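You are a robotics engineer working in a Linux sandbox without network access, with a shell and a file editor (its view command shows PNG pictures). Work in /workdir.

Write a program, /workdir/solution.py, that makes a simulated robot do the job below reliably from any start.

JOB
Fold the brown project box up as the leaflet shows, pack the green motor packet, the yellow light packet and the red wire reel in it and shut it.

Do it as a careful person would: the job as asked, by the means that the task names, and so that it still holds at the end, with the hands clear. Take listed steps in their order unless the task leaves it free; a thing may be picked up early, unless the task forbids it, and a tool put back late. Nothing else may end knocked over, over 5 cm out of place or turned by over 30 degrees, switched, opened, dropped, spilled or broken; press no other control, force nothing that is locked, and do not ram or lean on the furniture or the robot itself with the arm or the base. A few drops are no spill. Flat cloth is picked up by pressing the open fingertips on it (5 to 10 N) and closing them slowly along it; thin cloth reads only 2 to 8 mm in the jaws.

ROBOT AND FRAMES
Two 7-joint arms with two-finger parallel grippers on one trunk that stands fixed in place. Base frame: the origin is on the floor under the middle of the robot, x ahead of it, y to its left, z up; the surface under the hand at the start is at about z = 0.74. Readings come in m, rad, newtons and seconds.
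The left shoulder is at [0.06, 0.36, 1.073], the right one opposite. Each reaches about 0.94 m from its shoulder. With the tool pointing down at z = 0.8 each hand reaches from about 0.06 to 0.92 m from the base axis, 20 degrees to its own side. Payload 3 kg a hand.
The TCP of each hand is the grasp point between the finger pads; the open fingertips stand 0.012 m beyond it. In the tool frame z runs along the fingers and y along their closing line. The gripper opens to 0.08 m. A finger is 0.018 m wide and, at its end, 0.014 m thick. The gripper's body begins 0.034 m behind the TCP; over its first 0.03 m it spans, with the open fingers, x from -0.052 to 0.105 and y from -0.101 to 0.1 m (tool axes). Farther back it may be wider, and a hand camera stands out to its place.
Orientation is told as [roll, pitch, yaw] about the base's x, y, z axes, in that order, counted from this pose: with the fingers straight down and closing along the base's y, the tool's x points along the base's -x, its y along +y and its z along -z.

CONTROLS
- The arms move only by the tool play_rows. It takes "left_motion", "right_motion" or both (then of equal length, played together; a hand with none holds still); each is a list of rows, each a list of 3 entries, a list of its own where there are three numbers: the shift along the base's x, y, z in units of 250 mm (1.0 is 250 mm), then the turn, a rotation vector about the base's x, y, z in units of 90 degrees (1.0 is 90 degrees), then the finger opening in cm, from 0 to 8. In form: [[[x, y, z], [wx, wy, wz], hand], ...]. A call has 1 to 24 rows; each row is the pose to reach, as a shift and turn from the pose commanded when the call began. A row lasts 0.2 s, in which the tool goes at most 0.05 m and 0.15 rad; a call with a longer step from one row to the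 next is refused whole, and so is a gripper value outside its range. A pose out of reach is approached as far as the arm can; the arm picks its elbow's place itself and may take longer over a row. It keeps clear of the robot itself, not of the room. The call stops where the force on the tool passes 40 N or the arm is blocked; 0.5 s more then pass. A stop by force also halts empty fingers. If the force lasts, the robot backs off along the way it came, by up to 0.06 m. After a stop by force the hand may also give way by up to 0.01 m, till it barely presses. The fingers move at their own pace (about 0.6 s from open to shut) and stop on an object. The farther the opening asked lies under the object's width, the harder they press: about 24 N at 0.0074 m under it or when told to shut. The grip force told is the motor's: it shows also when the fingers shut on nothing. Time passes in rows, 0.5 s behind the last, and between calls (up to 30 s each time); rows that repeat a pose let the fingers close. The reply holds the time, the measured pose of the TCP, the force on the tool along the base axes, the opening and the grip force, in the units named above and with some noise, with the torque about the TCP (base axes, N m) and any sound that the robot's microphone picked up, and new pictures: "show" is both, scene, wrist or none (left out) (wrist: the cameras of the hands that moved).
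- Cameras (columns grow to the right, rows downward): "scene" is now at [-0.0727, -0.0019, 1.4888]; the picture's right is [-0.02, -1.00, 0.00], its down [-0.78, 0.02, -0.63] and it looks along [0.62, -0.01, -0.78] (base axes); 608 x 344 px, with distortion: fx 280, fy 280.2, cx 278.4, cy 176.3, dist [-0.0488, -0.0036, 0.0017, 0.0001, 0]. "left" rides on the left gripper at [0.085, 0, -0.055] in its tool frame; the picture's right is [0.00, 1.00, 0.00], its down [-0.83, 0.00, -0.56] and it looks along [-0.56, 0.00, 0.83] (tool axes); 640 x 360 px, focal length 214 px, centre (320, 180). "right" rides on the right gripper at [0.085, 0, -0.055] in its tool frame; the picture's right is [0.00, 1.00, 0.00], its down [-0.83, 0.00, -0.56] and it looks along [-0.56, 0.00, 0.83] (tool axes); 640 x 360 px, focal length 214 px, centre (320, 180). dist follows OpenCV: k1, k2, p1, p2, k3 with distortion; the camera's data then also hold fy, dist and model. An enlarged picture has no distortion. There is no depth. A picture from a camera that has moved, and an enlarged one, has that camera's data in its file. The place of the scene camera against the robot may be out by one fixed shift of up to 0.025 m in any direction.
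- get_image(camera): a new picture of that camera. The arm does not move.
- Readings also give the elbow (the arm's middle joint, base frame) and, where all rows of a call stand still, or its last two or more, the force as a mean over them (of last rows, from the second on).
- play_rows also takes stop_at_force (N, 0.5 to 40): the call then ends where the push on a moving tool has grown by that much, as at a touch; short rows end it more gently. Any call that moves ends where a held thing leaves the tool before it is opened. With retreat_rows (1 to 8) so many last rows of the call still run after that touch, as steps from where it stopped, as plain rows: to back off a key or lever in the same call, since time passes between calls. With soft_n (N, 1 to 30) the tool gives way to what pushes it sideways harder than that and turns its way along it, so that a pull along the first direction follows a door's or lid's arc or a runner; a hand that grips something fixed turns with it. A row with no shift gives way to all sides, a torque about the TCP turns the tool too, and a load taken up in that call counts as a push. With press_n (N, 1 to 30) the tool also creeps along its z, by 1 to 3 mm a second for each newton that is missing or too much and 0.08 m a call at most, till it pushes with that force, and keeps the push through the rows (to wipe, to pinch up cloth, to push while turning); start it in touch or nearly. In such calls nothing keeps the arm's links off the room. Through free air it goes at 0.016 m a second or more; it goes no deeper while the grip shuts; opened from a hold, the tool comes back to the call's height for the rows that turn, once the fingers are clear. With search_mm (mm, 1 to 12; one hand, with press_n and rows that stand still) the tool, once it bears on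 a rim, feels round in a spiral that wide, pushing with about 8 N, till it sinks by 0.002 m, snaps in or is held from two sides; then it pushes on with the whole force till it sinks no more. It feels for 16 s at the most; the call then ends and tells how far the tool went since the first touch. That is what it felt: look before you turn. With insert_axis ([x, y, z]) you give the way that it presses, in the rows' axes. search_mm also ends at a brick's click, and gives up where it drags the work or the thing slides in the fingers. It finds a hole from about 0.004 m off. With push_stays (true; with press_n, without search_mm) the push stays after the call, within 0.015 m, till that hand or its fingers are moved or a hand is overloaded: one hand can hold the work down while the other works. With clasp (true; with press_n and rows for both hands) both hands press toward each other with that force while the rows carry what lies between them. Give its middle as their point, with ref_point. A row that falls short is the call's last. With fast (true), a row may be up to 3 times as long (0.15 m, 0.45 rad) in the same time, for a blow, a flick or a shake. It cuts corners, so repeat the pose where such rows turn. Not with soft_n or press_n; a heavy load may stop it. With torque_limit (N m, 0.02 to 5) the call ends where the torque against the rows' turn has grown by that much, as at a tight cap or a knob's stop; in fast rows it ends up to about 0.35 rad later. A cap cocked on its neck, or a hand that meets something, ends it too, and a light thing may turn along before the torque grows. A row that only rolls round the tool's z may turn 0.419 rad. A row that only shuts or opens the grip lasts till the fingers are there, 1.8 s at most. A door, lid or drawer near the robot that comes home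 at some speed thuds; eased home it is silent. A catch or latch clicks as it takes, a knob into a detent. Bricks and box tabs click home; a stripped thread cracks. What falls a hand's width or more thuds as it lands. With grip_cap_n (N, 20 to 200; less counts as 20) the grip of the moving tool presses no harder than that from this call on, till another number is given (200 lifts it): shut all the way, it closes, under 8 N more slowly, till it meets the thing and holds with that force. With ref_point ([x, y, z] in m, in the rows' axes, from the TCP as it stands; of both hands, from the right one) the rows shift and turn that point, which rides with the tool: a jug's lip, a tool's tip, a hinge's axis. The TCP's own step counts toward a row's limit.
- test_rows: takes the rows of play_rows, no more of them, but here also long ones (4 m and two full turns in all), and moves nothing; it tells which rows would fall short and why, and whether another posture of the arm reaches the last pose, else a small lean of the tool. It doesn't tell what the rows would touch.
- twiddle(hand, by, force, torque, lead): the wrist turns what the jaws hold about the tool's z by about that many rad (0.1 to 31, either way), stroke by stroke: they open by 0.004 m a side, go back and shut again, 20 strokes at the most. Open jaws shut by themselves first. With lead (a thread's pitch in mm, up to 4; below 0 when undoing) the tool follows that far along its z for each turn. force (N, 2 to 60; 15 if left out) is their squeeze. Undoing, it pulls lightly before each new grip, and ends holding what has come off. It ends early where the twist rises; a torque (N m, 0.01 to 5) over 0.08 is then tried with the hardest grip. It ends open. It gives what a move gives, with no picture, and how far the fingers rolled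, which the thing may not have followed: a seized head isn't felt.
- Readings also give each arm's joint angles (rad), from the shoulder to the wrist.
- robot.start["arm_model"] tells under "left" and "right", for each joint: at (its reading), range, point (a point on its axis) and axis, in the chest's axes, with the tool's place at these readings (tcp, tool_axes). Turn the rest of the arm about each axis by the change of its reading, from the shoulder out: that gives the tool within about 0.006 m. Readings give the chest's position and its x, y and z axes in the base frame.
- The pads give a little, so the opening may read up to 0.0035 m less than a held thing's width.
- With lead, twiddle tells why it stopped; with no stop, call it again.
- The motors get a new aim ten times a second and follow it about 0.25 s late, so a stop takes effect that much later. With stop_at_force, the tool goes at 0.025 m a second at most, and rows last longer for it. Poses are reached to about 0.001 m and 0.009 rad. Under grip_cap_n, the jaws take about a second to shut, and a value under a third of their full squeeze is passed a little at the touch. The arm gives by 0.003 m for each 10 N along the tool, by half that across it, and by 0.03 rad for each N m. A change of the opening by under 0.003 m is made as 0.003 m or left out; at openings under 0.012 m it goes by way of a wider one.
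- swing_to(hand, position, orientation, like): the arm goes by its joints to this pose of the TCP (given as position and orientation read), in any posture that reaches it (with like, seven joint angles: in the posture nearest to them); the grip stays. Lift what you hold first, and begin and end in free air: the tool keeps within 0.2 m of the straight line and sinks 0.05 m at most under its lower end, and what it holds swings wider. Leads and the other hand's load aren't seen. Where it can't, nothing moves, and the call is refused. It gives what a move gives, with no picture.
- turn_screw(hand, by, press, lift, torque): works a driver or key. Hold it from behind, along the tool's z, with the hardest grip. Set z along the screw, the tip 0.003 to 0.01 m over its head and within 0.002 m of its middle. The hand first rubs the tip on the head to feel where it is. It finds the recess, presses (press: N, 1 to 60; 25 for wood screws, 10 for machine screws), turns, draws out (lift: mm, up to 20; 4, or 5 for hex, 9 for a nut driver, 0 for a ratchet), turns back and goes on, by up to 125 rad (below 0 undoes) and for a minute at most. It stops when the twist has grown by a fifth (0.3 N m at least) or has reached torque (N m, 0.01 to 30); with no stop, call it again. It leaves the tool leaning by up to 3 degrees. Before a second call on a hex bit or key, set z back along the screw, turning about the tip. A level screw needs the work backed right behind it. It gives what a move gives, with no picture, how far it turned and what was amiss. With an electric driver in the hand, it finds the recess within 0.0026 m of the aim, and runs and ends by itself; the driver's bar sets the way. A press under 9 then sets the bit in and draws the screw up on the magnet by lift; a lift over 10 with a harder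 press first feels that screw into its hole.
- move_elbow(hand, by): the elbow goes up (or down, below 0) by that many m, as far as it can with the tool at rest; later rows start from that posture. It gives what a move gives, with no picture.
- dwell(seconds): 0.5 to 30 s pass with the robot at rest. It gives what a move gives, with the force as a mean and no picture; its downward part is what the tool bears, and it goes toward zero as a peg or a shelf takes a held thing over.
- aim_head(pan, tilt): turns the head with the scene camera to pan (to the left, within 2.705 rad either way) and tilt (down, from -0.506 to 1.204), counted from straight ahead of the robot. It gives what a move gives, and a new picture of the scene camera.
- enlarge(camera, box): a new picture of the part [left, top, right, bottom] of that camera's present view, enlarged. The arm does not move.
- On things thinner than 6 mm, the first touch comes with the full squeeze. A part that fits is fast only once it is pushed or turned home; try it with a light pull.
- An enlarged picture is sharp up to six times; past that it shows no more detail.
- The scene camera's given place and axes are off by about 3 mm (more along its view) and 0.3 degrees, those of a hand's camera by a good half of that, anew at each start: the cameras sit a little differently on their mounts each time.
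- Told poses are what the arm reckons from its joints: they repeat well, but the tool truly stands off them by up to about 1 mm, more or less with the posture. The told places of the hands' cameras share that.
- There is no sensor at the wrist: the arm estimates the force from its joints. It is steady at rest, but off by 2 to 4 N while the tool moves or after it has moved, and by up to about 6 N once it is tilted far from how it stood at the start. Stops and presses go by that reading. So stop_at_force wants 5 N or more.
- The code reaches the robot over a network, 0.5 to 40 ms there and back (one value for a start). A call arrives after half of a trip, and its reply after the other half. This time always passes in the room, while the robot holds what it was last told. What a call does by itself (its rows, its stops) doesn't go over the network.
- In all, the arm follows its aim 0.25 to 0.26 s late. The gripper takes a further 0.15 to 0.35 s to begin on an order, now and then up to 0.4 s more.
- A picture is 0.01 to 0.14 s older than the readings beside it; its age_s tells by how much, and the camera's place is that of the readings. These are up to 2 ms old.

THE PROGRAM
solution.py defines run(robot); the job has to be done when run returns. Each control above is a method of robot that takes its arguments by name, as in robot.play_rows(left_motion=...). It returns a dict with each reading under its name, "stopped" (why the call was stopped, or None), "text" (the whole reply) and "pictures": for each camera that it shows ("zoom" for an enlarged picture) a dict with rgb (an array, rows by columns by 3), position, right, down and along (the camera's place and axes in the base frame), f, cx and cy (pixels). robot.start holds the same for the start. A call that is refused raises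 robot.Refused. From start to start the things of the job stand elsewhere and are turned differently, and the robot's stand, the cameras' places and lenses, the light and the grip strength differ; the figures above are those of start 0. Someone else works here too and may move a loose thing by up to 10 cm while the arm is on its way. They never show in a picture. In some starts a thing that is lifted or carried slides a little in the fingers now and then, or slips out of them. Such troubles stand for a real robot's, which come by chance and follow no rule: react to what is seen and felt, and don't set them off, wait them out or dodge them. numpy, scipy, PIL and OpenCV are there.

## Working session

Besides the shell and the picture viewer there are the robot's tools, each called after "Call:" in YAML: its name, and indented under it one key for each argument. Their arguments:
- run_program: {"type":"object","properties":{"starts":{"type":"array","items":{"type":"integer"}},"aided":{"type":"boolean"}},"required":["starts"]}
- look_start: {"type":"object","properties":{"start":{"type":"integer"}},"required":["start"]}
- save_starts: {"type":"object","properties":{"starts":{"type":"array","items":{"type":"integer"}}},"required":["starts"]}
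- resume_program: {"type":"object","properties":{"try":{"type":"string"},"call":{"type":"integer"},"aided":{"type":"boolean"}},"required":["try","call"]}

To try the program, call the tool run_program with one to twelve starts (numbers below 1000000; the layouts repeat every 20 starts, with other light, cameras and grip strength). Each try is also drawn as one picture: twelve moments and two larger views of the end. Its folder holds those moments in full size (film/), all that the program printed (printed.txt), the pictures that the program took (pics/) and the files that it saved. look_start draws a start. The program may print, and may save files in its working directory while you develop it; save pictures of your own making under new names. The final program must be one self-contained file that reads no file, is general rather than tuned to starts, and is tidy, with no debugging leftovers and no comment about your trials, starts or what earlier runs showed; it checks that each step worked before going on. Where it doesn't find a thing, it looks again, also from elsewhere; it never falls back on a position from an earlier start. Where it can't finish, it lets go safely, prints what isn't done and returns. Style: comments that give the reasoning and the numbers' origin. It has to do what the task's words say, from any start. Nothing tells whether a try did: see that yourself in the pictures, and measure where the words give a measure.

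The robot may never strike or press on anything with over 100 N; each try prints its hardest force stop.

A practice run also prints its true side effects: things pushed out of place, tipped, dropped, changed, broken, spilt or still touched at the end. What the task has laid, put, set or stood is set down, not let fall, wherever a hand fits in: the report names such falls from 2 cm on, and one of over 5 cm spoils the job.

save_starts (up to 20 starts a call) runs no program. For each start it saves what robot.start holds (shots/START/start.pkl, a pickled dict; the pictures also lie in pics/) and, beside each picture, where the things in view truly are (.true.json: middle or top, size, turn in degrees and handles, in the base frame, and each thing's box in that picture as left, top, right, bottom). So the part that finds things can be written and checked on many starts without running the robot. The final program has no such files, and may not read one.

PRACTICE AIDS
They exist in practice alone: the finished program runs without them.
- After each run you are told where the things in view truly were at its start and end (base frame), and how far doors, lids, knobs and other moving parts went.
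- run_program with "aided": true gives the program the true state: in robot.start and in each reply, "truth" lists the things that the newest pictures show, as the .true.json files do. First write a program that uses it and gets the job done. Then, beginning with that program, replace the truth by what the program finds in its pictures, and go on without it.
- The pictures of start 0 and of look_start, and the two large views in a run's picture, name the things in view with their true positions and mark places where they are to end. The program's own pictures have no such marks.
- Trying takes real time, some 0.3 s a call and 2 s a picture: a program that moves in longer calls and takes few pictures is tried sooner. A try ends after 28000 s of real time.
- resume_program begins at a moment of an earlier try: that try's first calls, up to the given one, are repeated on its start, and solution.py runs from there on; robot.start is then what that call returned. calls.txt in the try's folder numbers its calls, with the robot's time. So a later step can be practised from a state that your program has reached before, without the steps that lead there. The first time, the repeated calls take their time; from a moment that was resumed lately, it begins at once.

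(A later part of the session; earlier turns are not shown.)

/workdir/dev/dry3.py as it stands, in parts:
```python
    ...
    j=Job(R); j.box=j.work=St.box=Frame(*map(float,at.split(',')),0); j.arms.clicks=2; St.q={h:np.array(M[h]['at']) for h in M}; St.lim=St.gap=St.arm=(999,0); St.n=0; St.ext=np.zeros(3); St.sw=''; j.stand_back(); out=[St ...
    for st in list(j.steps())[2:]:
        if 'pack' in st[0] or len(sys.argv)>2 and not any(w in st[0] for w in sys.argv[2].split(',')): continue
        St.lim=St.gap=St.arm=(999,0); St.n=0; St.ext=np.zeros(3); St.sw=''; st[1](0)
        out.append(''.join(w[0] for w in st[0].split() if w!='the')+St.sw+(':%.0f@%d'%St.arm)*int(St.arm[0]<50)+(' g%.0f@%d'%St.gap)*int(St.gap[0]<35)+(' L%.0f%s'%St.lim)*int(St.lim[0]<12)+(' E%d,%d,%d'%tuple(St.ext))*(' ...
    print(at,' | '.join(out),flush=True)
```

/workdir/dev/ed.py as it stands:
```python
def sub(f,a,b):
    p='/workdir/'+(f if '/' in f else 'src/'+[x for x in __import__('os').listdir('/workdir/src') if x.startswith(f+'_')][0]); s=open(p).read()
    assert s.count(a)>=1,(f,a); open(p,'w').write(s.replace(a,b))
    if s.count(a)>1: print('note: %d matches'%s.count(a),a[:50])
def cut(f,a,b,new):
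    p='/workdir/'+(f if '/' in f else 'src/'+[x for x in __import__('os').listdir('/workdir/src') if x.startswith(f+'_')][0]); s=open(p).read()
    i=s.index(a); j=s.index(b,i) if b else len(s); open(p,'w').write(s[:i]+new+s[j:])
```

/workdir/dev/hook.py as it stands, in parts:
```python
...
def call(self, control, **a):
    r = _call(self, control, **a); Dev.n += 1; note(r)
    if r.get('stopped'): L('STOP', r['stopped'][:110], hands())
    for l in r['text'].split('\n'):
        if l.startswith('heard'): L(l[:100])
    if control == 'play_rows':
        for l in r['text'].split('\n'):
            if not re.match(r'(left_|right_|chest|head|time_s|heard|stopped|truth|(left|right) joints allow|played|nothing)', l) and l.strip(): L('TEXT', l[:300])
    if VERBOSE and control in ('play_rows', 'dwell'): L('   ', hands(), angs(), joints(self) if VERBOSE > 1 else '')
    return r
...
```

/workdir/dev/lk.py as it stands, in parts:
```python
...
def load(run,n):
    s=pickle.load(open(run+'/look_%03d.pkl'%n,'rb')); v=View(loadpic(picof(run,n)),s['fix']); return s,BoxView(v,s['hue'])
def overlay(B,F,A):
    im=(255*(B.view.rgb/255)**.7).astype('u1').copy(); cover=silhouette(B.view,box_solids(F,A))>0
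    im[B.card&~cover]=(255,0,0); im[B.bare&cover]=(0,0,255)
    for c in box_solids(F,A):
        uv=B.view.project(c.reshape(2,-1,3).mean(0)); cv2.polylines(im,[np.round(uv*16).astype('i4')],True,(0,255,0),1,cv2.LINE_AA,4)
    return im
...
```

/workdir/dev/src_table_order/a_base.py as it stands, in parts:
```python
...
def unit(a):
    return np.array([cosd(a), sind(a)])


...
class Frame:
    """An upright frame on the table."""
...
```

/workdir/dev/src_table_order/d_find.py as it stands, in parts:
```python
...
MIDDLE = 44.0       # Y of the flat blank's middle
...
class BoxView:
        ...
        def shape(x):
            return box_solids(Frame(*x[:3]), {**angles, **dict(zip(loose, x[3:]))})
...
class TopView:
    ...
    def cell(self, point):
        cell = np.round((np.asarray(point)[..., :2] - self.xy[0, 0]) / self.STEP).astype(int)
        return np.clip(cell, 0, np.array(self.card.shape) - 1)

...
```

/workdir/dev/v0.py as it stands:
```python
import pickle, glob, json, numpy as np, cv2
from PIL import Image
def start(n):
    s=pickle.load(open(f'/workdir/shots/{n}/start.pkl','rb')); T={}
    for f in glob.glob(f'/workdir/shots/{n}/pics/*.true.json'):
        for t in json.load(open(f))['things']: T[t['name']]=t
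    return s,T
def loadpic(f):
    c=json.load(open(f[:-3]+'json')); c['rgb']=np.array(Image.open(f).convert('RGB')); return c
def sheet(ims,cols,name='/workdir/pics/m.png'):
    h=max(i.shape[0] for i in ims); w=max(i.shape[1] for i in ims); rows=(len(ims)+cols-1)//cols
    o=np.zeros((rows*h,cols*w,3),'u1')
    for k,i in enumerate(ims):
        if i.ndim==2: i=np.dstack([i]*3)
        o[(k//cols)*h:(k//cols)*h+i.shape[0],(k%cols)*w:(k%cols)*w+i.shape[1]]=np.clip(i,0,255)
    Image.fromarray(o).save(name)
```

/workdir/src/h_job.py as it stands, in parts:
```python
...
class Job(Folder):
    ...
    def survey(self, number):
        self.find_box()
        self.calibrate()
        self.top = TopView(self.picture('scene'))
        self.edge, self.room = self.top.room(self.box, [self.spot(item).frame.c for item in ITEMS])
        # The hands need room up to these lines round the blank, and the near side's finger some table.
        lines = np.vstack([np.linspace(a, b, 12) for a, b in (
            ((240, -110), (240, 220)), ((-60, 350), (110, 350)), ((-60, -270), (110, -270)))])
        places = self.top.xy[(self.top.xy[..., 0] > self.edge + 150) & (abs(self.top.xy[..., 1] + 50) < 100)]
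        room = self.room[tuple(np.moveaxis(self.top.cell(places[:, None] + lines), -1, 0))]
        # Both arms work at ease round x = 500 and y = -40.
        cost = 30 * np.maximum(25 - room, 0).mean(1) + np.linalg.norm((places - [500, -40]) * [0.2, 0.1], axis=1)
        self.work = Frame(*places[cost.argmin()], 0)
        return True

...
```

```bash
cd /workdir && sed -i "s/    for st in list(j.steps())\[2:\]:/    if len(sys.argv)>2 and 'turn' not in sys.argv[2]: j.step_aside(*SIDE)\n    for st in list(j.steps())[2:]:/" dev/dry3.py && sed -i 's/int(St.lim\[0\]<12)/int(St.lim[0]<15)/' dev/dry3.py && EXT=1 python3 dev/dry3.py "436,-100;436,-60;436,-30;436,0;460,-60;460,-30;460,0;490,0;490,30" "back wall,wing,flap" | sed 's/\*[lr][0-9]*//g'; EXT=1 YAW=100 python3 dev/dry3.py "436,-70"| sed 's/\*[lr][0-9]*//g';EXT=1 YAW=-118 python3 dev/dry3.py "436,-70"| sed 's/\*[lr][0-9]*//g'
```

```text
436,-100  | rbw E84,360,164 | fnw L12l4@6.4 E84,0,164 | ffw E235,0,164 | ff E194,0,164
436,-60  | rbw E84,360,164 | fnw L6l4@6.4 E84,0,164 | ffw E235,0,164 | ff L14l4@5.18 E194,0,164
436,-30  | rbw E84,360,164 | fnw L2l4@6.4 E84,0,164 | ffw E235,0,164 | ff L13l4@5.18 E194,0,164
436,0  | rbw E84,360,164 | fnw L0l4@1.1 E84,0,164 | ffw E235,0,164 | ff L12l4@5.18 E194,0,164
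460,-60  | rbw E84,360,164 | fnw L9l4@6.4 E84,0,164 | ffw E235,0,164 | ff E170,0,164
460,-30  | rbw E84,360,164 | fnw L5l4@6.4 E84,0,164 | ffw E235,0,164 | ff L15l4@5.18 E170,0,164
460,0  | rbw E84,360,164 | fnw L2l4@6.4 E84,0,164 | ffw E235,0,164 | ff L14l4@5.18 E170,0,164
490,0  | rbw E84,360,164 | fnw L6l4@6.4 E84,0,164 | ffw E235,0,164 | ff E140,0,164
490,30  | rbw E84,360,164 | fnw L4l4@6.4 E84,0,164 | ffw E235,0,164 | ff E140,0,164
436,-70  | tb L7r4@3.5 E242,298,204 | ffs g33@5 E243,236,73 | fns g33@3 L10r4@0.5 E93,236,73 | fnfe L11r4@0.5 E93,236,113 | fffe E194,236,113 | rfw g32@7 E93,236,267 | lfw g30@6 E94,291,283 | fnbe g28@4 E194,291,164 | ffbe g28@2 E186,112,164 | rbw E84,359,164 | fnw L8l4@6.4 E84,0,164 | ffw E235,0,164 | ff L14l4@5.18 E194,0,164 | sb g26@8 L12l4@4.15 E194,164,205
436,-70  | tb L-99r1@6.4 E242,287,204 | ffs g33@5 E243,236,73 | fns g33@3 L10r4@0.5 E93,236,73 | fnfe L11r4@0.5 E93,236,113 | fffe E194,236,113 | rfw g32@7 E93,236,267 | lfw g30@6 E94,291,283 | fnbe g28@4 E194,291,164 | ffbe g28@2 E186,113,164 | rbw E84,359,164 | fnw L8l4@6.4 E84,0,164 | ffw E235,0,164 | ff L14l4@5.18 E194,0,164 | sb g26@8 L12l4@4.15 E194,164,205
```

```bash
cd /workdir && python3 - <<'E'
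exec(open('dev/ed.py').read())
cut('h',"        # The hands need room up to these lines","        self.work = Frame(",'''        # The hands reach out to these lines round the blank, and the near side's finger needs some table.
        lines = np.vstack([[0, MIDDLE] + 245 * unit(np.linspace(-40, 50, 12)).T]
                          + [np.linspace((-60, y), (110, y), 12) for y in (-280, 360)])
        places = self.top.xy[(self.top.xy[..., 0] > self.edge + 150) & (abs(self.top.xy[..., 1] + 50) < 100)]
        room = self.room[tuple(np.moveaxis(self.top.cell(places[:, None] + lines), -1, 0))]
        # Both arms work at ease round x = 500 and y = -40. Where x - y is under 500, the near wing
        # brings the left wrist too close to its shoulder.
        cost = (30 * np.maximum(25 - room, 0).mean(1) + np.linalg.norm((places - [500, -40]) * [0.2, 0.1], axis=1)
                + 2 * np.maximum(500 - places @ [1, -1], 0))
''')
E
dev/build until=pack v=1
```

```text
1410 lines
```

Call:
run_program:
  starts: [19,18]
  aided: true

```text
start 19: the program ran to its end; ended at 598 s after 271 calls; force stops 1, the hardest at 40 N; side effects: none; picture: runs/065_start19/film.png
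truly, at the start (base frame, m): brown project box middle [0.478, 0.084, 0.741], turned 110.0 degrees; green motor packet middle [0.38, 0.276, 0.75], turned 41.0 degrees; brown project box inside top [0.476, 0.083, 0.743], turned 110.0 degrees; yellow light packet middle [0.567, 0.345, 0.749], turned -97.0 degrees; red wire reel middle [0.452, -0.148, 0.75], turned 160.0 degrees; brown project box left side middle [0.515, -0.02, 0.741], turned to 0.0 degrees (shut 90.0, open 0.0); brown project box left back ear middle [0.442, -0.046, 0.741], turned to 0.0 degrees (shut 90.0, open 0.0); brown project box left front ear middle [0.59, 0.007, 0.741], turned to -0.0 degrees (shut 90.0, open 0.0); brown project box left lid wing middle [0.366, -0.062, 0.741], turned to 0.0 degrees (shut 90.0, open 0.0); brown project box back wall middle [0.404, 0.058, 0.741], turned to -0.0 degrees (shut 90.0, open 0.0); brown project box front wall middle [0.551, 0.11, 0.741], turned to -0.0 degrees (shut 90.0, open 0.0); brown project box lid middle [0.335, 0.033, 0.741], turned to -0.0 degrees (shut 90.0, open 0.0); brown project box wall top middle [0.575, 0.119, 0.741], turned to -0.0 degrees (shut 90.0, open 0.0); brown project box inner wall middle [0.598, 0.127, 0.741], turned to -0.0 degrees (shut 90.0, open 0.0); brown project box lid flap middle [0.27, 0.01, 0.741], turned to 0.0 degrees (shut 90.0, open 0.0); box leaflet middle [0.781, 0.015, 0.873], turned -104.0 degrees
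truly, at the end (base frame, m): brown project box middle [0.459, -0.153, 0.741], turned -12.0 degrees; green motor packet middle [0.431, 0.346, 0.75], turned -45.0 degrees; brown project box inside top [0.459, -0.152, 0.743], turned -12.0 degrees; yellow light packet middle [0.567, 0.345, 0.749], turned -97.0 degrees; red wire reel middle [0.517, -0.356, 0.75], turned 115.0 degrees; brown project box wall top middle [0.448, -0.206, 0.784], turned to 94.4 degrees (shut 90.0, open 0.0); brown project box front wall middle [0.447, -0.209, 0.763], turned to 89.4 degrees (shut 90.0, open 0.0); brown project box right front ear middle [0.508, -0.218, 0.762], turned to 89.6 degrees (shut 90.0, open 0.0); brown project box inner wall middle [0.449, -0.202, 0.763], turned to 84.6 degrees (shut 90.0, open 0.0); deck spacer middle [0.486, 0.62, 0.766], turned 90.0 degrees; brass thumb nut middle [0.426, 0.62, 0.754], turned 90.0 degrees; brown project box right side middle [0.545, -0.171, 0.763], turned to 91.5 degrees (shut 90.0, open 0.0); rover battery middle [0.366, 0.627, 0.755], turned -90.0 degrees; deck spacer middle [0.486, 0.67, 0.766], turned 90.0 degrees; brown project box left side middle [0.372, -0.135, 0.763], turned to 91.6 degrees (shut 90.0, open 0.0); brass thumb nut middle [0.426, 0.67, 0.754], turned 90.0 degrees
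truly, parts that move: brown project box left side turns from 90 (shut) to 0 (open) degrees: 0 at the start, 0 to 155.8 on the way, 91.6 at the end; brown project box left back ear turns from 90 (shut) to 0 (open) degrees: 0 at the start, -55.9 to 155.4 on the way, 89.7 at the end; brown project box left front ear turns from 90 (shut) to 0 (open) degrees: -0 at the start, -55.5 to 154.1 on the way, 89.6 at the end; brown project box left lid wing turns from 90 (shut) to 0 (open) degrees: 0 at the start, 0 to 100.5 on the way, 56.1 at the end; brown project box back wall turns from 90 (shut) to 0 (open) degrees: -0 at the start, -0.5 to 11.1 on the way, 5.3 at the end; brown project box front wall turns from 90 (shut) to 0 (open) degrees: -0 at the start, -0 to 90.9 on the way, 89.4 at the end; brown project box lid turns from 90 (shut) to 0 (open) degrees: -0 at the start, -0.2 to 119.7 on the way, 66.9 at the end; brown project box wall top turns from 90 (shut) to 0 (open) degrees: -0 at the start, -0.5 to 98.6 on the way, 94.4 at the end
While trying to turn the blank: stopped in row 11 (left hand): the force on the tool passed its limit at 40 N (the readings are from after the stop); the commanded pose is now the measured one.
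Not yet able to fold the near wing.
Not yet able to fold the near wing.
Not yet able to fold the near wing.
Not yet able to fold the near wing.
Not done: fold the near wing; fold the far wing; fold the flap; pack the green motor packet; pack the yellow light packet; pack the red wire reel; shut the box.

start 18: the program ran to its end; ended at 642 s after 283 calls; force stops 1, the hardest at 40 N; side effects: none; picture: runs/065_start18/film.png
truly, at the start (base frame, m): brown project box middle [0.492, -0.184, 0.741], turned -65.0 degrees; green motor packet middle [0.589, 0.127, 0.75], turned 34.0 degrees; brown project box inside top [0.493, -0.183, 0.743], turned -65.0 degrees; yellow light packet middle [0.428, 0.066, 0.749], turned 24.0 degrees; red wire reel middle [0.591, -0.351, 0.75], turned 23.0 degrees; brown project box left lid wing middle [0.588, -0.028, 0.741], turned to 0.0 degrees (shut 90.0, open 0.0); brown project box left back ear middle [0.515, -0.051, 0.741], turned to 0.0 degrees (shut 90.0, open 0.0); brown project box left side middle [0.445, -0.083, 0.741], turned to 0.0 degrees (shut 90.0, open 0.0); brown project box right front ear middle [0.466, -0.318, 0.741], turned to -0.0 degrees (shut 90.0, open 0.0); brown project box right side middle [0.539, -0.284, 0.741], turned to 0.0 degrees (shut 90.0, open 0.0); brown project box right back ear middle [0.609, -0.251, 0.741], turned to 0.0 degrees (shut 90.0, open 0.0); brown project box lid middle [0.629, -0.119, 0.741], turned to -0.0 degrees (shut 90.0, open 0.0); brown project box lid flap middle [0.691, -0.09, 0.741], turned to 0.0 degrees (shut 90.0, open 0.0); brown project box back wall middle [0.562, -0.15, 0.741], turned to -0.0 degrees (shut 90.0, open 0.0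); deck spacer middle [0.536, 0.42, 0.766], turned 90.0 degrees; brown project box left front ear middle [0.372, -0.118, 0.741], turned to -0.0 degrees (shut 90.0, open 0.0)
truly, at the end (base frame, m): brown project box middle [0.517, -0.121, 0.742], turned -15.0 degrees; green motor packet middle [0.612, 0.2, 0.75], turned -45.0 degrees; brown project box inside top [0.518, -0.12, 0.743], turned -15.0 degrees; yellow light packet middle [0.396, 0.204, 0.749], turned -45.0 degrees; red wire reel middle [0.614, -0.425, 0.75], turned -22.0 degrees; brass thumb nut middle [0.476, 0.42, 0.754], turned 90.0 degrees; rover battery middle [0.416, 0.427, 0.755], turned -90.0 degrees; deck spacer middle [0.536, 0.42, 0.766], turned 90.0 degrees; brass thumb nut middle [0.476, 0.47, 0.754], turned 90.0 degrees; deck spacer middle [0.536, 0.47, 0.766], turned 90.0 degrees; rover battery middle [0.416, 0.495, 0.755], turned -90.0 degrees; rover parts board middle [0.471, 0.495, 0.752], turned -90.0 degrees; brown project box wall top middle [0.504, -0.173, 0.784], turned to 95.0 degrees (shut 90.0, open 0.0); brown project box front wall middle [0.503, -0.176, 0.763], turned to 89.4 degrees (shut 90.0, open 0.0); rover deck middle [0.656, 0.506, 0.763], turned 0.0 degrees; brown project box inner wall middle [0.505, -0.169, 0.763], turned to 84.1 degrees (shut 90.0, open 0.0)
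truly, parts that move: brown project box left lid wing turns from 90 (shut) to 0 (open) degrees: 0 at the start, 0 to 100.8 on the way, 54.4 at the end; brown project box left back ear turns from 90 (shut) to 0 (open) degrees: 0 at the start, -38 to 157.2 on the way, 90 at the end; brown project box left side turns from 90 (shut) to 0 (open) degrees: 0 at the start, -0.3 to 150.8 on the way, 91.5 at the end; brown project box right front ear turns from 90 (shut) to 0 (open) degrees: -0 at the start, -31.5 to 155.4 on the way, 89.6 at the end; brown project box right side turns from 90 (shut) to 0 (open) degrees: 0 at the start, -0.3 to 149.3 on the way, 90.4 at the end; brown project box right back ear turns from 90 (shut) to 0 (open) degrees: 0 at the start, -32.1 to 156.8 on the way, 90 at the end; brown project box lid turns from 90 (shut) to 0 (open) degrees: -0 at the start, -0.1 to 118.5 on the way, 61.4 at the end; brown project box lid flap turns from 90 (shut) to 0 (open) degrees: 0 at the start, -11.1 to 5 on the way, -0.9 at the end
While trying to lock the front wall: stopped in row 10 (right hand): the force on the tool passed its limit at 40 N (the readings are from after the stop); the commanded pose is now the measured one.
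Not yet able to fold the near back ear.
Not yet able to fold the near wing.
Not yet able to fold the near wing.
Not yet able to fold the near wing.
Not yet able to fold the near wing.
Not done: fold the near wing; fold the far wing; fold the flap; pack the green motor packet; pack the yellow light packet; pack the red wire reel; shut the box.
```

```bash
cd /workdir; grep -v "^#[0-9]* t[0-9]*     " runs/065_start19/log.txt | cut -c1-200 | sed 's/brown project box//' | head -75
```

```text
#0 t0 == find the blank and the things l[-7,-10,2,135,0,55,-6] e86,361,1399 r[32,1,5,127,0,51,37] e133,-306,1387
#14 t18 calib [95. 85. 92. 70. 72. 94.] [-1.1  3.4 -6.2] [-2.5  1.5 -1. ] [-0.7  0.5 -1.9] [-0.5 -0.2  0.8]
#17 t20 find green f832 381,277 y39 h20 e[0.9 0.6] -2 z10 t0
#19 t21 find yellow f832 566,345 y80 h18 e[-1.5 -0.5] -3 z9 t0
#21 t23 find red f759 451,-148 y-2 h20 e[-0.9 -0. ] 18 z10 t0
#21 t23 work 436,-140 edge 284.0 box 478,84 y109.7 e[0.6 0.3] -0.3
#21 t23 == clear the table round the blank l[7,-20,-13,154,-6,46,-92] e30,383,1397 r[32,-25,-39,153,-21,48,-80] e25,-444,1387
#22 t23 find green f1089 381,277 y39 h20 e[0.9 0.7] -2 z10 t0
#23 t23 find green f1089 381,277 y39 h20 e[0.9 0.7] -2 z10 t0
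#26 t29 find green f214 382,276 y40 h20 e[ 2.2 -0.4] -1 z10 t0
#35 t42 find yellow f1234 565,335 y87 h18 e[ -1.9 -10. ] 4 z9 t0
#36 t42 find red f1070 451,-147 y0 h20 e[-1.   1.1] 20 z10 t0
#37 t42 find red f1070 451,-147 y0 h20 e[-1.3  1.2] 20 z10 t0
#40 t46 find red f214 451,-148 y1 h20 e[-1.3 -0.1] 21 z10 t0
#50 t61 find green f1129 431,345 y132 h20 e[-0.5 -0.6] -3 z10 t0
#51 t61 find yellow f1235 566,344 y81 h18 e[-1.2 -0.8] -2 z9 t0
#52 t61 find red f1058 519,-357 y10 h20 e[ 2. -1.] 75 z10 t0
#52 t61 == turn the blank l[-43,-24,39,153,20,48,-111] e43,273,1387 r[42,-29,-49,153,-28,51,-75] e23,-477,1376
#53 t61 look box 478,84 y109.6 e[0.4 0.3] -0.4 sh0.94 mis0  | 
#55 t65 look box 478,84 y109.6 e[0.3 0.1] -0.4 sh0.47 mis516  | 
#57 t72 MOVED  [0.478, 0.084, 0.742] [0.483, 0.016, 0.741]
#57 t72 STOP stopped in row 11 (left hand): the force on the tool passed its limit at 40 N (the readings are from after the l 63,-31,5 o8 F1,1,1 r -190,95,7 o0 F2,0,2
#57 t72 TEXT stops so far: 1, the hardest at 40 N
#57 t72 PRINT While trying to turn the blank: stopped in row 11 (left hand): the force on the tool passed its limit at 40 N (the readings are from after the stop); the commanded pose is now the measur
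#58 t74 TEXT stops so far: 1, the hardest at 40 N
#59 t76 TEXT stops so far: 1, the hardest at 40 N
#60 t80 TEXT stops so far: 1, the hardest at 40 N
#63 t80 look box 483,16 y91.2 e[0.3 0. ] 0.2 sh0.95 mis0  | 
#64 t80 look box 483,16 y91.2 e[0.3 0. ] 0.2 sh0.96 mis0  | 
#65 t84 TEXT stops so far: 1, the hardest at 40 N
#66 t84 look box 483,16 y91.2 e[0.3 0.2] 0.2 sh0.58 mis571  | 
#67 t86 TEXT stops so far: 1, the hardest at 40 N
#68 t93 MOVED  [0.484, 0.016, 0.742] [0.437, -0.139, 0.742]
#68 t93 TEXT stops so far: 1, the hardest at 40 N
#69 t96 TEXT stops so far: 1, the hardest at 40 N
#70 t99 TEXT stops so far: 1, the hardest at 40 N
#75 t106 TEXT stops so far: 1, the hardest at 40 N
#76 t108 TEXT stops so far: 1, the hardest at 40 N
#81 t114 TEXT stops so far: 1, the hardest at 40 N
#82 t114 look box 437,-138 y0.2 e[-0.3  0.6] 0.2 sh0.89 mis136  | 
#82 t114 == fold the far side l[-54,12,73,154,-29,25,-45] e177,387,1377 r[-102,17,89,159,-41,27,-65] e121,-468,1375
#83 t117 TEXT stops so far: 1, the hardest at 40 N
#84 t117 look box 437,-140 y0.1 e[-0.4 -0.9] 0.1 sh0.72 mis621  | 
#85 t119 TEXT stops so far: 1, the hardest at 40 N
#86 t119 look box 437,-140 y0.1 e[-0.3 -0.8] 0.1 sh0.70 mis705  | 
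#87 t123 TEXT stops so far: 1, the hardest at 40 N
#88 t126 TEXT stops so far: 1, the hardest at 40 N
#88 t126 edge felt 0.0 l 1,102,6 o80 F-4,2,21 r 145,34,5 o0 F10,-1,2
#89 t128 TEXT stops so far: 1, the hardest at 40 N
#90 t132 TEXT stops so far: 1, the hardest at 40 N
#92 t146 TEXT stops so far: 1, the hardest at 40 N
#93 t148 TEXT stops so far: 1, the hardest at 40 N
#94 t148 look box 433,-141 y-1.1 e[-0.5 -0.8] -0.1 sh0.64 mis699 fS=89/88 | fS88 fFE-12 fBE-12
#94 t148 == fold the near side l[2,43,32,131,-45,2,-21] e326,308,1255 r[-102,16,89,159,-39,26,-67] e123,-462,1377
#95 t152 TEXT stops so far: 1, the hardest at 40 N
#96 t154 TEXT stops so far: 1, the hardest at 40 N
#97 t155 TEXT stops so far: 1, the hardest at 40 N
#97 t155 edge felt -2.5 l 1,102,6 o80 F0,0,20 r -144,36,3 o0 F-8,-1,5
#98 t158 TEXT stops so far: 1, the hardest at 40 N
#99 t162 TEXT stops so far: 1, the hardest at 40 N
#101 t175 TEXT stops so far: 1, the hardest at 40 N
#102 t177 TEXT stops so far: 1, the hardest at 40 N
#103 t180 TEXT stops so far: 1, the hardest at 40 N
#108 t185 TEXT stops so far: 1, the hardest at 40 N
#109 t185 look box 441,-140 y0.5 e[-0.  -1.7] -0.5 sh0.55 mis798 nS=92/92 | nS92 nFE-25 nBE-26 fS88 fFE-12 fBE-12
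#109 t185 == fold the near front ear l[2,43,32,130,-44,2,-21] e326,307,1255 r[-102,16,90,159,-39,26,-66] e122,-464,1376
#110 t188 TEXT stops so far: 1, the hardest at 40 N
#111 t191 TEXT stops so far: 1, the hardest at 40 N
#112 t194 TEXT stops so far: 1, the hardest at 40 N
#114 t202 TEXT stops so far: 1, the hardest at 40 N
#115 t204 TEXT stops so far: 1, the hardest at 40 N
#116 t206 TEXT stops so far: 1, the hardest at 40 N
#121 t211 TEXT stops so far: 1, the hardest at 40 N
#122 t211 look box 446,-140 y3.1 e[ 0.1 -1.3] 0.1 sh0.61 mis738 nFE=96/90 | nS92 nFE90 nBE-25 fS88 fFE-12 fBE-12
#122 t211 == fold the far front ear l[2,43,32,130,-44,1,-21] e326,306,1255 r[-102,16,90,159,-39,26,-67] e122,-463,1377
```

```bash
cd /workdir && W=210 dev/lg 065 19 "== raise the back wall" "PRINT"
```

```text
#195 t368 == raise the back wall l[-53,12,72,154,-27,24,-46] e176,384,1377 r[-63,49,58,151,-45,12,-61] e245,-565,1247
#196 t373 TEXT stops so far: 1, the hardest at 40 N
#196 t373     l 0,259,14 o0 F-1,-1,-1 r 1,-46,51 o80 F0,4,30 nBE90 fBE90 
#197 t376 TEXT stops so far: 1, the hardest at 40 N
#197 t376     l 0,250,1 o0 F1,10,1 r 1,-46,51 o80 F0,3,30 nBE90 fBE90 
#197 t376 edge felt 0.0 l 0,250,1 o0 F1,10,1 r 1,-46,51 o80 F0,3,30
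#198 t378 TEXT stops so far: 1, the hardest at 40 N
#198 t378     l 0,221,92 o0 F1,4,-1 r 1,-45,51 o80 F0,3,30 Li24 Fp4 nBE90 fBE90 
#199 t382     l 0,221,92 o0 F1,4,-1 r 1,-45,51 o80 F0,3,30 Li24 Fp4 nBE90 fBE90 
#200 t384 TEXT stops so far: 1, the hardest at 40 N
#200 t384     l -1,262,10 o0 F0,-1,0 r 1,-45,51 o80 F0,4,31 IW86 Li6 nBE90 fBE90 
#201 t388 TEXT stops so far: 1, the hardest at 40 N
#201 t388     l 0,43,83 o0 F0,0,3 r 1,-45,51 o80 F1,3,32 IW86 BW11 Li120 Fp2 nBE90 fBE90 
#202 t393     l 0,43,82 o0 F1,-1,2 r 1,-45,51 o80 F1,3,32 IW86 BW11 Li120 nBE90 fBE90 
#203 t395 TEXT stops so far: 1, the hardest at 40 N
#203 t395     l 0,210,123 o0 F0,-2,0 r 1,-45,51 o80 F2,4,31 IW86 BW11 Li67 nBE90 fBE90 
#204 t399 TEXT stops so far: 1, the hardest at 40 N
#204 t399     l 2,336,100 o80 F-1,-2,1 r 1,-45,51 o80 F1,3,30 IW86 BW5 Li67 nBE90 fBE90 
#205 t399 look box 446,-140 y3.0 e[0.4 0.8] -0.0 sh0.57 mis1541 BW=44/5 Li=24/67 | IW86 BW5 Li67 nBE90 fBE90
#205 t399 == fold the near wing l[-65,34,80,150,-60,40,-25] e213,500,1325 r[-63,49,58,151,-44,12,-61] e245,-565,1247
#206 t404 TEXT stops so far: 1, the hardest at 40 N
#206 t404     l -139,211,130 o50 F1,0,0 r 1,-45,51 o80 F0,2,31 IW86 BW5 Li67 nBE90 fBE90 
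#207 t407 TEXT stops so far: 1, the hardest at 40 N
#207 t407     l -105,114,88 o3 F1,2,1 r 1,-45,51 o80 F1,2,30 IW86 BW5 Li72 nBE90 nW4 fBE90 
#208 t410 TEXT stops so far: 1, the hardest at 40 N
#208 t410     l -81,95,96 o2 F-4,3,-1 r 1,-45,51 o80 F1,0,30 IW86 BW5 Li68 Fp-9 nBE90 nW100 fBE90 
#209 t415     l -82,95,96 o2 F-4,3,-1 r 0,-45,51 o80 F1,1,30 IW86 BW5 Li68 Fp-9 nBE90 nW100 fBE90 
#210 t416 TEXT stops so far: 1, the hardest at 40 N
#210 t416     l -95,97,96 o2 F0,-3,-2 r 0,-45,51 o80 F1,1,31 IW86 BW5 Li69 nBE90 nW62 fBE90 
#211 t418 TEXT stops so far: 1, the hardest at 40 N
#211 t418     l -104,101,140 o26 F1,-1,-1 r 0,-45,51 o80 F1,2,30 IW86 BW5 Li69 nBE90 nW57 fBE90 
#212 t420 TEXT stops so far: 1, the hardest at 40 N
#212 t420     l -118,113,134 o44 F1,-2,1 r 0,-44,51 o80 F1,2,30 IW86 BW5 Li69 nBE90 nW57 fBE90 
#213 t424 TEXT stops so far: 1, the hardest at 40 N
#213 t424     l -76,114,101 o13 F0,-1,1 r 0,-45,51 o80 F1,2,31 IW86 BW5 Li73 nBE90 nW57 fBE90 
#214 t436     l -76,114,101 o13 F-1,-1,1 r 0,-45,51 o80 F1,2,31 IW86 BW5 Li73 nBE90 nW57 fBE90 
#215 t438 TEXT stops so far: 1, the hardest at 40 N
#215 t438     l -141,212,130 o50 F2,-2,-1 r 0,-45,51 o80 F1,2,30 IW86 BW6 Li73 nBE90 nW57 fBE90 
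#216 t441 TEXT stops so far: 1, the hardest at 40 N
#216 t441     l 0,336,100 o80 F-1,-2,-1 r 0,-44,51 o80 F1,2,31 IW86 BW5 Li67 nBE90 nW57 fBE90 
#217 t441 look box 447,-140 y3.0 e[-0.4  1.7] -0.0 sh0.61 mis777 BW=38/5 Li=30/67 nW=2/57 | IW86 BW5 Li67 nBE90 nW57 fBE90
#217 t441 PRINT Not yet able to fold the near wing.
```

```bash
cd /workdir && sed -i "s/|played|nothing)/|played|nothing|stops so far)/" dev/hook.py && sed -i "s#sed -n \"/\$3/,/\${4:-NEVER}/p\" \$f |#sed -n \"/\$3/,/\${4:-NEVER}/p\" \$f | grep -v 'stops so far' |#" dev/lg && awk '/def raise_lid/,/def shut/' dev/src_table_order/g_fold.py; W=200 dev/lg 062 14 "== raise the lid" "== pack"; W=200 dev/lg 065 18 "== lock" "== raise"
```

```text
    def raise_lid(self, number):
        """The back wall and the lid rise as one flap, 147 mm long up to the bent flap's crease."""
        self.hold('right', 0, -54, -33, top=46)

        def under(u, z, roll=0):
            return self.box.pose(0, 56.6 + u, z, 0, ly=roll, ref=(0, -BACK))

        def behind(y, z):
            return self.box.pose(0, y, z, -90, 40, ly=28, ref=(0, -HALF))
        if self.angles.get('back wall', 0) < 8:
            self.arms.travel(62, left=under(183, 14))
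            self.arms.move('left', [under(147.6 + u, z) for u, z in (
                (32, 6), (26, 3), (20, 1.5), (14, 1), (8, 1), (4, 1), (0, 1), (-2, 1), (-4, 1))])
            self.arms.move('left', [under(*142.6 * unit(a), min(30, a)) for a in (1, 2, 4, 7, 11, 15, 20, 26, 32, 39, 46)])
            self.arms.wait(3)
            self.arms.move('left', [under(153, 80, 30), under(188, 60, 25)])
        # That leaves room for both fingertips to go under the lid and take it on by its face.
        chord = [behind(*[56.6, 1.5] + radius * unit(a)) for radius, a in (
            (150, 4), (138, 5), (130, 12), (125, 25), (122, 40), (118, 55), (112, 70), (104, 85))]
        self.arms.travel(55, left=behind(235, 12))
        self.arms.move('left', chord + [behind(*on_lid(50, a)) for a in (100, 110, 120)])
        self.arms.wait(4)
        self.arms.move('left', chord[:4:-1] + [behind(165, 105)])
        self.step_aside('left')
        self.angles.update({'back wall': 46, 'lid': 11})
        self.look('back wall', 'lid')
        return self.angles['back wall'] + self.angles['lid'] > 45

    def shut(self, number):
#196 t401 == raise the lid
#199 t405 look box 545,-32 y-4.9 e[ 1.1 -0.8] 0.1 sh0.86 mis63  | 
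#201 t407 look box 545,-32 y-4.9 e[ 1.1 -0.8] 0.1 sh0.85 mis102  | 
#212 t436 look box 545,-33 y-4.9 e[ 0.4 -1. ] 0.1 sh0.75 mis325 BW=47/47 Li=14/14 | WT86 IW94 BW47 Li14 Fp58 nBE91 nW93 fBE91 fW95
#212 t436 == pack the green motor packet
#134 t253 == lock the front wall l[-1,52,39,114,-49,19,-19] e350,314,1217 r[-80,30,76,148,-54,37,-49] e169,-521,1335
#135 t256     l 0,21,17 o80 F-1,0,-1 r -22,-246,100 o80 F0,1,1 FW49 WT2 nS90 nFE91 nBE-16 fS88 fFE91 fBE-13 
#136 t257     l 1,75,21 o80 F0,0,1 r -22,-246,100 o80 F2,-1,1 FW49 WT2 nS90 nFE91 nBE-16 fS88 fFE91 fBE-13 
#137 t257 look box 504,-89 y1.7 e[1.4 0.6] 0.7 sh0.61 mis710  | 
#138 t260     l 0,75,7 o80 F-6,3,21 r -23,-246,101 o80 F2,-1,1 FW49 WT2 nS90 nFE91 nBE-16 fS88 fFE91 fBE-13 
#139 t260 look box 504,-90 y1.8 e[1.5 0.4] 0.8 sh0.64 mis816  | 
#140 t264     l -1,75,7 o80 F-5,3,22 r 3,-169,33 o40 F1,-1,2 FW49 WT2 nS90 nFE91 nBE-16 fS88 fFE91 fBE-13 
#141 t266     l -1,75,7 o80 F-5,2,21 r 2,-61,56 o40 F1,-5,5 FW91 WT40 IW13 nS89 nFE96 nBE-16 fS88 fFE96 fBE-13 
#142 t268     l -1,75,7 o80 F-5,2,21 r 2,-44,29 o40 F0,0,6 FW90 WT97 IW12 nS91 nFE94 nBE-16 fS91 fFE94 fBE-13 
#143 t271     l 1,174,31 o80 F0,-1,1 r 2,-44,28 o41 F0,1,7 FW90 WT98 IW12 nS91 nFE94 nBE-16 fS91 fFE94 fBE-13 
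#144 t275     l 5,180,31 o80 F-1,-1,1 r 1,-53,14 o10 F0,1,1 FW90 WT71 IW107 nS91 nFE90 nBE-16 fS91 fFE90 fBE-13 
#145 t277 STOP row 10 (right hand): passed its limit at 40 N (the readings are from after th l 5,179,31 o80 F-1,0,0 r 2,-54,4 o9 F-1,0,2
#145 t277     l 5,179,31 o80 F-1,0,0 r 2,-54,4 o9 F-1,0,2 FW90 WT77 IW103 nS90 nFE90 nBE-16 fS89 fFE90 fBE-13 
#145 t277 ! lock the front wall: row 10 (right hand): passed its limit at 40 N the measured one.
#146 t279     l 4,179,110 o80 F0,0,-1 r 1,-54,4 o9 F-1,0,1 FW90 WT77 IW103 nS90 nFE90 nBE-16 fS89 fFE90 fBE-13 
#147 t281     l 5,180,110 o80 F-1,0,0 r 2,-53,109 o21 F0,-1,0 FW90 WT78 IW101 nS90 nFE90 nBE-16 fS89 fFE90 fBE-13 
#148 t285     l -36,497,230 o80 F-1,0,1 r -64,-303,230 o80 F0,0,3 FW90 WT78 IW101 nS90 nFE90 nBE-16 fS89 fFE90 fBE-13 
#151 t285 look box 504,-96 y2.0 e[1.2 0.1] -0.0 sh0.71 mis310 FW=106/90 WT=114/78 IW=60/101 | FW90 WT78 IW101 nS90 nFE90 nBE-16 fS89 fFE90 fBE-13
#152 t291     l 1,75,22 o80 F-2,0,0 r -63,-302,230 o80 F0,1,0 FW90 WT78 IW101 nS90 nFE90 nBE-16 fS89 fFE90 fBE-13 
#153 t291 look box 505,-104 y1.5 e[ 1.3 -7.8] -0.5 sh0.47 mis852  | 
#154 t294     l 1,67,7 o80 F-3,4,19 r -65,-302,230 o80 F0,-1,-1 FW89 WT78 IW100 nS90 nFE90 nBE-16 fS89 fFE90 fBE-13 
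#155 t294 look box 505,-104 y1.6 e[ 0.4 -7.9] -0.4 sh0.45 mis1165  | 
#156 t298     l 1,67,7 o80 F-3,3,20 r -1,-176,32 o40 F-1,0,-1 FW89 WT79 IW100 nS90 nFE90 nBE-16 fS89 fFE90 fBE-13 
#157 t300     l 1,67,7 o80 F-3,3,19 r 1,-67,54 o40 F0,0,2 FW89 WT80 IW99 nS90 nFE90 nBE-16 fS89 fFE90 fBE-13 
#158 t302     l 1,67,7 o80 F-3,3,19 r 0,-52,27 o40 F0,-1,2 FW89 WT80 IW99 nS90 nFE90 nBE-16 fS89 fFE90 fBE-13 
#159 t303     l 5,166,32 o80 F-1,-2,0 r 2,-53,26 o40 F1,0,1 FW89 WT80 IW99 nS90 nFE90 nBE-16 fS89 fFE90 fBE-13 
#160 t308 heard: click, click
#160 t308     l 5,180,31 o80 F-1,-2,1 r 1,-53,15 o9 F2,0,-1 FW90 WT81 IW99 nS90 nFE90 nBE-16 fS89 fFE90 fBE-13 
#161 t311     l 4,179,32 o80 F-1,-2,1 r 3,-54,6 o9 F1,-1,9 FW90 WT81 IW99 nS90 nFE90 nBE-16 fS89 fFE90 fBE-13 
#162 t314     l 5,176,31 o80 F0,-1,1 r 2,-52,60 o0 F1,-1,0 FW89 WT81 IW98 nS90 nFE90 nBE-16 fS89 fFE90 fBE-13 
#163 t317     l 5,176,32 o80 F0,-1,1 r 2,-51,47 o0 F-6,0,25 FW91 WT89 IW90 nS90 nFE90 nBE-16 fS89 fFE90 fBE-13 
#164 t318     l 5,176,31 o80 F0,-1,1 r 2,-52,62 o0 F0,1,0 FW89 WT89 IW90 nS90 nFE90 nBE-16 fS89 fFE90 fBE-13 
#164 t318 == fold the near back ear l[-34,52,50,133,-57,11,-31] e329,465,1226 r[35,19,-10,139,8,23,17] e216,-267,1345
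#165 t322     l 5,176,31 o80 F0,-1,2 r 2,-46,65 o80 F-1,-3,1 nBE-16 fBE-13 
#166 t322 look box 504,-105 y1.8 e[ 1.  -0.3] -0.2 sh0.67 mis322  | 
#167 t325     l 5,177,32 o80 F0,-1,2 r 2,-46,51 o80 F-6,-1,30 nBE-16 fBE-13 
#168 t325 look box 504,-106 y1.8 e[1.2 0.4] -0.2 sh0.67 mis316  | 
#169 t327     l -96,95,8 o50 F-1,2,1 r 2,-46,51 o80 F-4,-1,28 nBE-16 fBE-13 
#170 t330     l -32,58,7 o20 F-1,0,0 r 1,-46,51 o80 F-3,-1,27 nBE108 fBE-13 
#171 t333     l -80,26,24 o20 F-4,1,0 r 1,-46,51 o80 F-4,-1,25 nBE154 fBE-13 
#172 t340     l -82,25,25 o20 F-1,0,0 r 1,-47,51 o80 F-1,0,26 nBE157 fBE-13 
#173 t341     l -74,71,60 o46 F1,1,0 r 1,-47,51 o80 F0,-1,24 nBE90 fBE-13 
#174 t344     l -12,336,100 o80 F0,0,0 r 0,-47,51 o80 F0,0,24 nBE90 fBE-13 
#175 t347     l 111,504,241 o80 F0,1,1 r 0,-46,51 o80 F0,0,26 nBE90 fBE-13 
#180 t352     l -10,337,101 o80 F1,2,0 r 1,-46,51 o80 F-1,0,24 nBE90 fBE-13 
#181 t352 look box 507,-106 y1.6 e[1.6 0.5] -0.4 sh0.82 mis58 nBE=-4/90 | nBE90 fBE-13
#181 t352 PRINT Not yet able to fold the near back ear.
#182 t356     l -96,93,8 o50 F-1,1,0 r 1,-46,51 o80 F-1,0,25 nBE90 fBE-13 
#183 t359     l -31,58,7 o20 F0,0,0 r 1,-46,51 o80 F-1,-1,26 nBE110 fBE-13 
#184 t361     l -79,25,24 o21 F-3,1,1 r 1,-46,51 o80 F1,0,25 nBE155 fBE-13 
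#185 t368     l -79,25,24 o21 F-3,1,1 r 0,-46,51 o80 F1,0,25 nBE155 fBE-13 
#186 t370     l -71,69,60 o46 F-1,1,0 r 1,-46,51 o80 F1,-1,26 nBE90 fBE-13 
#187 t372     l -9,335,100 o80 F0,0,2 r 1,-46,51 o80 F0,-1,26 nBE90 fBE-13 
#188 t375     l 112,503,240 o80 F-1,1,-1 r 0,-46,51 o80 F0,0,24 nBE90 fBE-13 
#193 t382     l -9,335,100 o80 F0,2,1 r 0,-46,51 o80 F0,0,25 nBE90 fBE-13 
#194 t382 look box 507,-107 y1.6 e[0.7 0.4] -0.4 sh0.81 mis63 nBE=84/90 | nBE90 fBE-13
#194 t382 == fold the far back ear l[-52,20,64,146,-38,30,-46] e207,427,1357 r[-27,31,46,139,45,16,-122] e275,-405,1315
#195 t385     l 99,92,7 o50 F1,0,0 r 0,-46,51 o80 F0,1,25 nBE90 fBE-13 
#196 t388     l 33,58,7 o20 F0,0,-1 r 0,-46,51 o80 F-1,0,24 nBE90 fBE110 
#197 t390     l 82,25,24 o20 F0,2,1 r 0,-46,51 o80 F0,0,24 IW86 nBE90 fBE157 
#198 t397     l 81,25,24 o20 F1,2,0 r 0,-46,51 o80 F0,0,24 IW86 nBE90 fBE156 
#199 t399     l 73,69,60 o46 F0,0,1 r 0,-45,51 o80 F0,1,24 IW86 nBE90 fBE90 
#200 t402     l -9,334,100 o80 F-1,0,2 r 0,-46,51 o80 F-1,0,24 WT94 IW86 nBE90 fBE90 
#201 t404     l 112,503,240 o80 F-1,0,0 r 0,-46,51 o80 F-1,-1,25 WT94 IW85 nBE90 fBE90 
#206 t411     l -9,334,101 o80 F-1,0,1 r 0,-46,51 o80 F-1,-1,25 WT94 IW85 nBE90 fBE90 
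#207 t411 look box 506,-107 y1.8 e[0.5 0.2] -0.2 sh0.81 mis66 fBE=94/90 | WT94 IW85 nBE90 fBE90
#207 t411 == raise the back wall l[-52,21,64,146,-39,31,-45] e207,430,1356 r[-27,31,46,139,44,16,-122] e275,-405,1315
```

View /workdir/runs/065_start19/film.png

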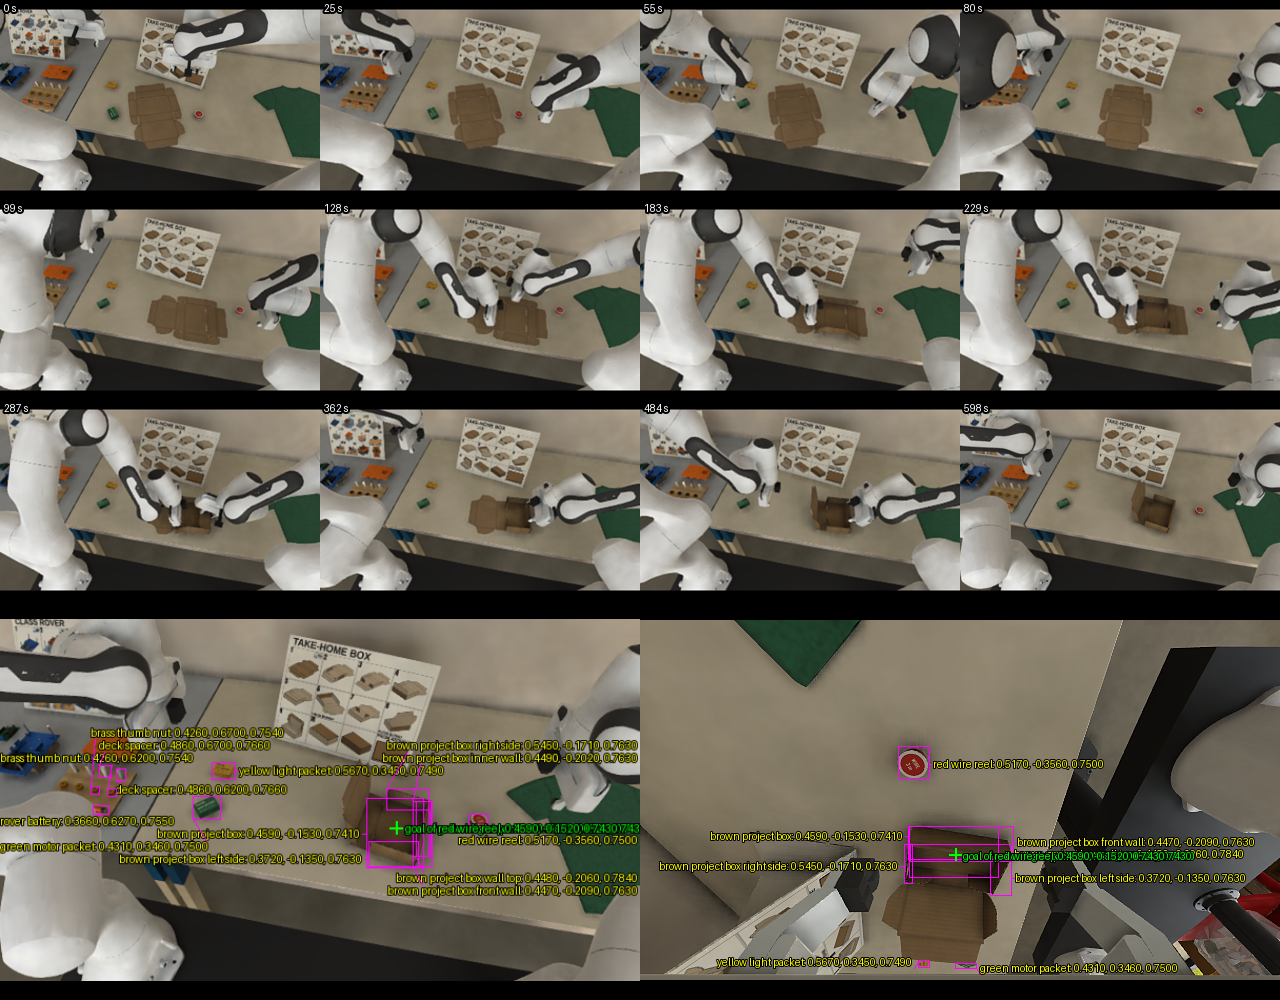

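```bash
cd /workdir && cat > dev/q5.py <<'E'
import sys; sys.argv=['x']; __name__='m'; exec(open('/workdir/dev/lk.py').read())
import zlib,base64
ims=[]
for run,n in (('065_start18',181),('065_start19',205)):
    s,B=load('/workdir/runs/'+run,n); ims.append(overlay(B,Frame(*s['tbox']),{**s['angles'],**s['truth']}))
for run in ('065_start19','065_start18'):
    s=pickle.loads(zlib.decompress(base64.b64decode(open(sorted(glob.glob('/workdir/runs/%s/state_*clear*'%run))[0]).read())))
    im=np.dstack([s['room']*2.5]*3).astype('u1'); im[s['room']==0]=(90,0,0)
    c=((np.array(s['work'][:2])-[120,-700])/4).astype(int); cv2.circle(im,(int(c[1]),int(c[0])),2,(0,0,255),-1); cv2.circle(im,(int(c[1])+11,int(c[0])),61,(0,0,255),1)
    ims.append(cv2.resize(im[::-1,::-1],ims[0].shape[1::-1],interpolation=0))
sheet(ims,2)
E
python3 dev/q5.py
```

```text
(no output)
```

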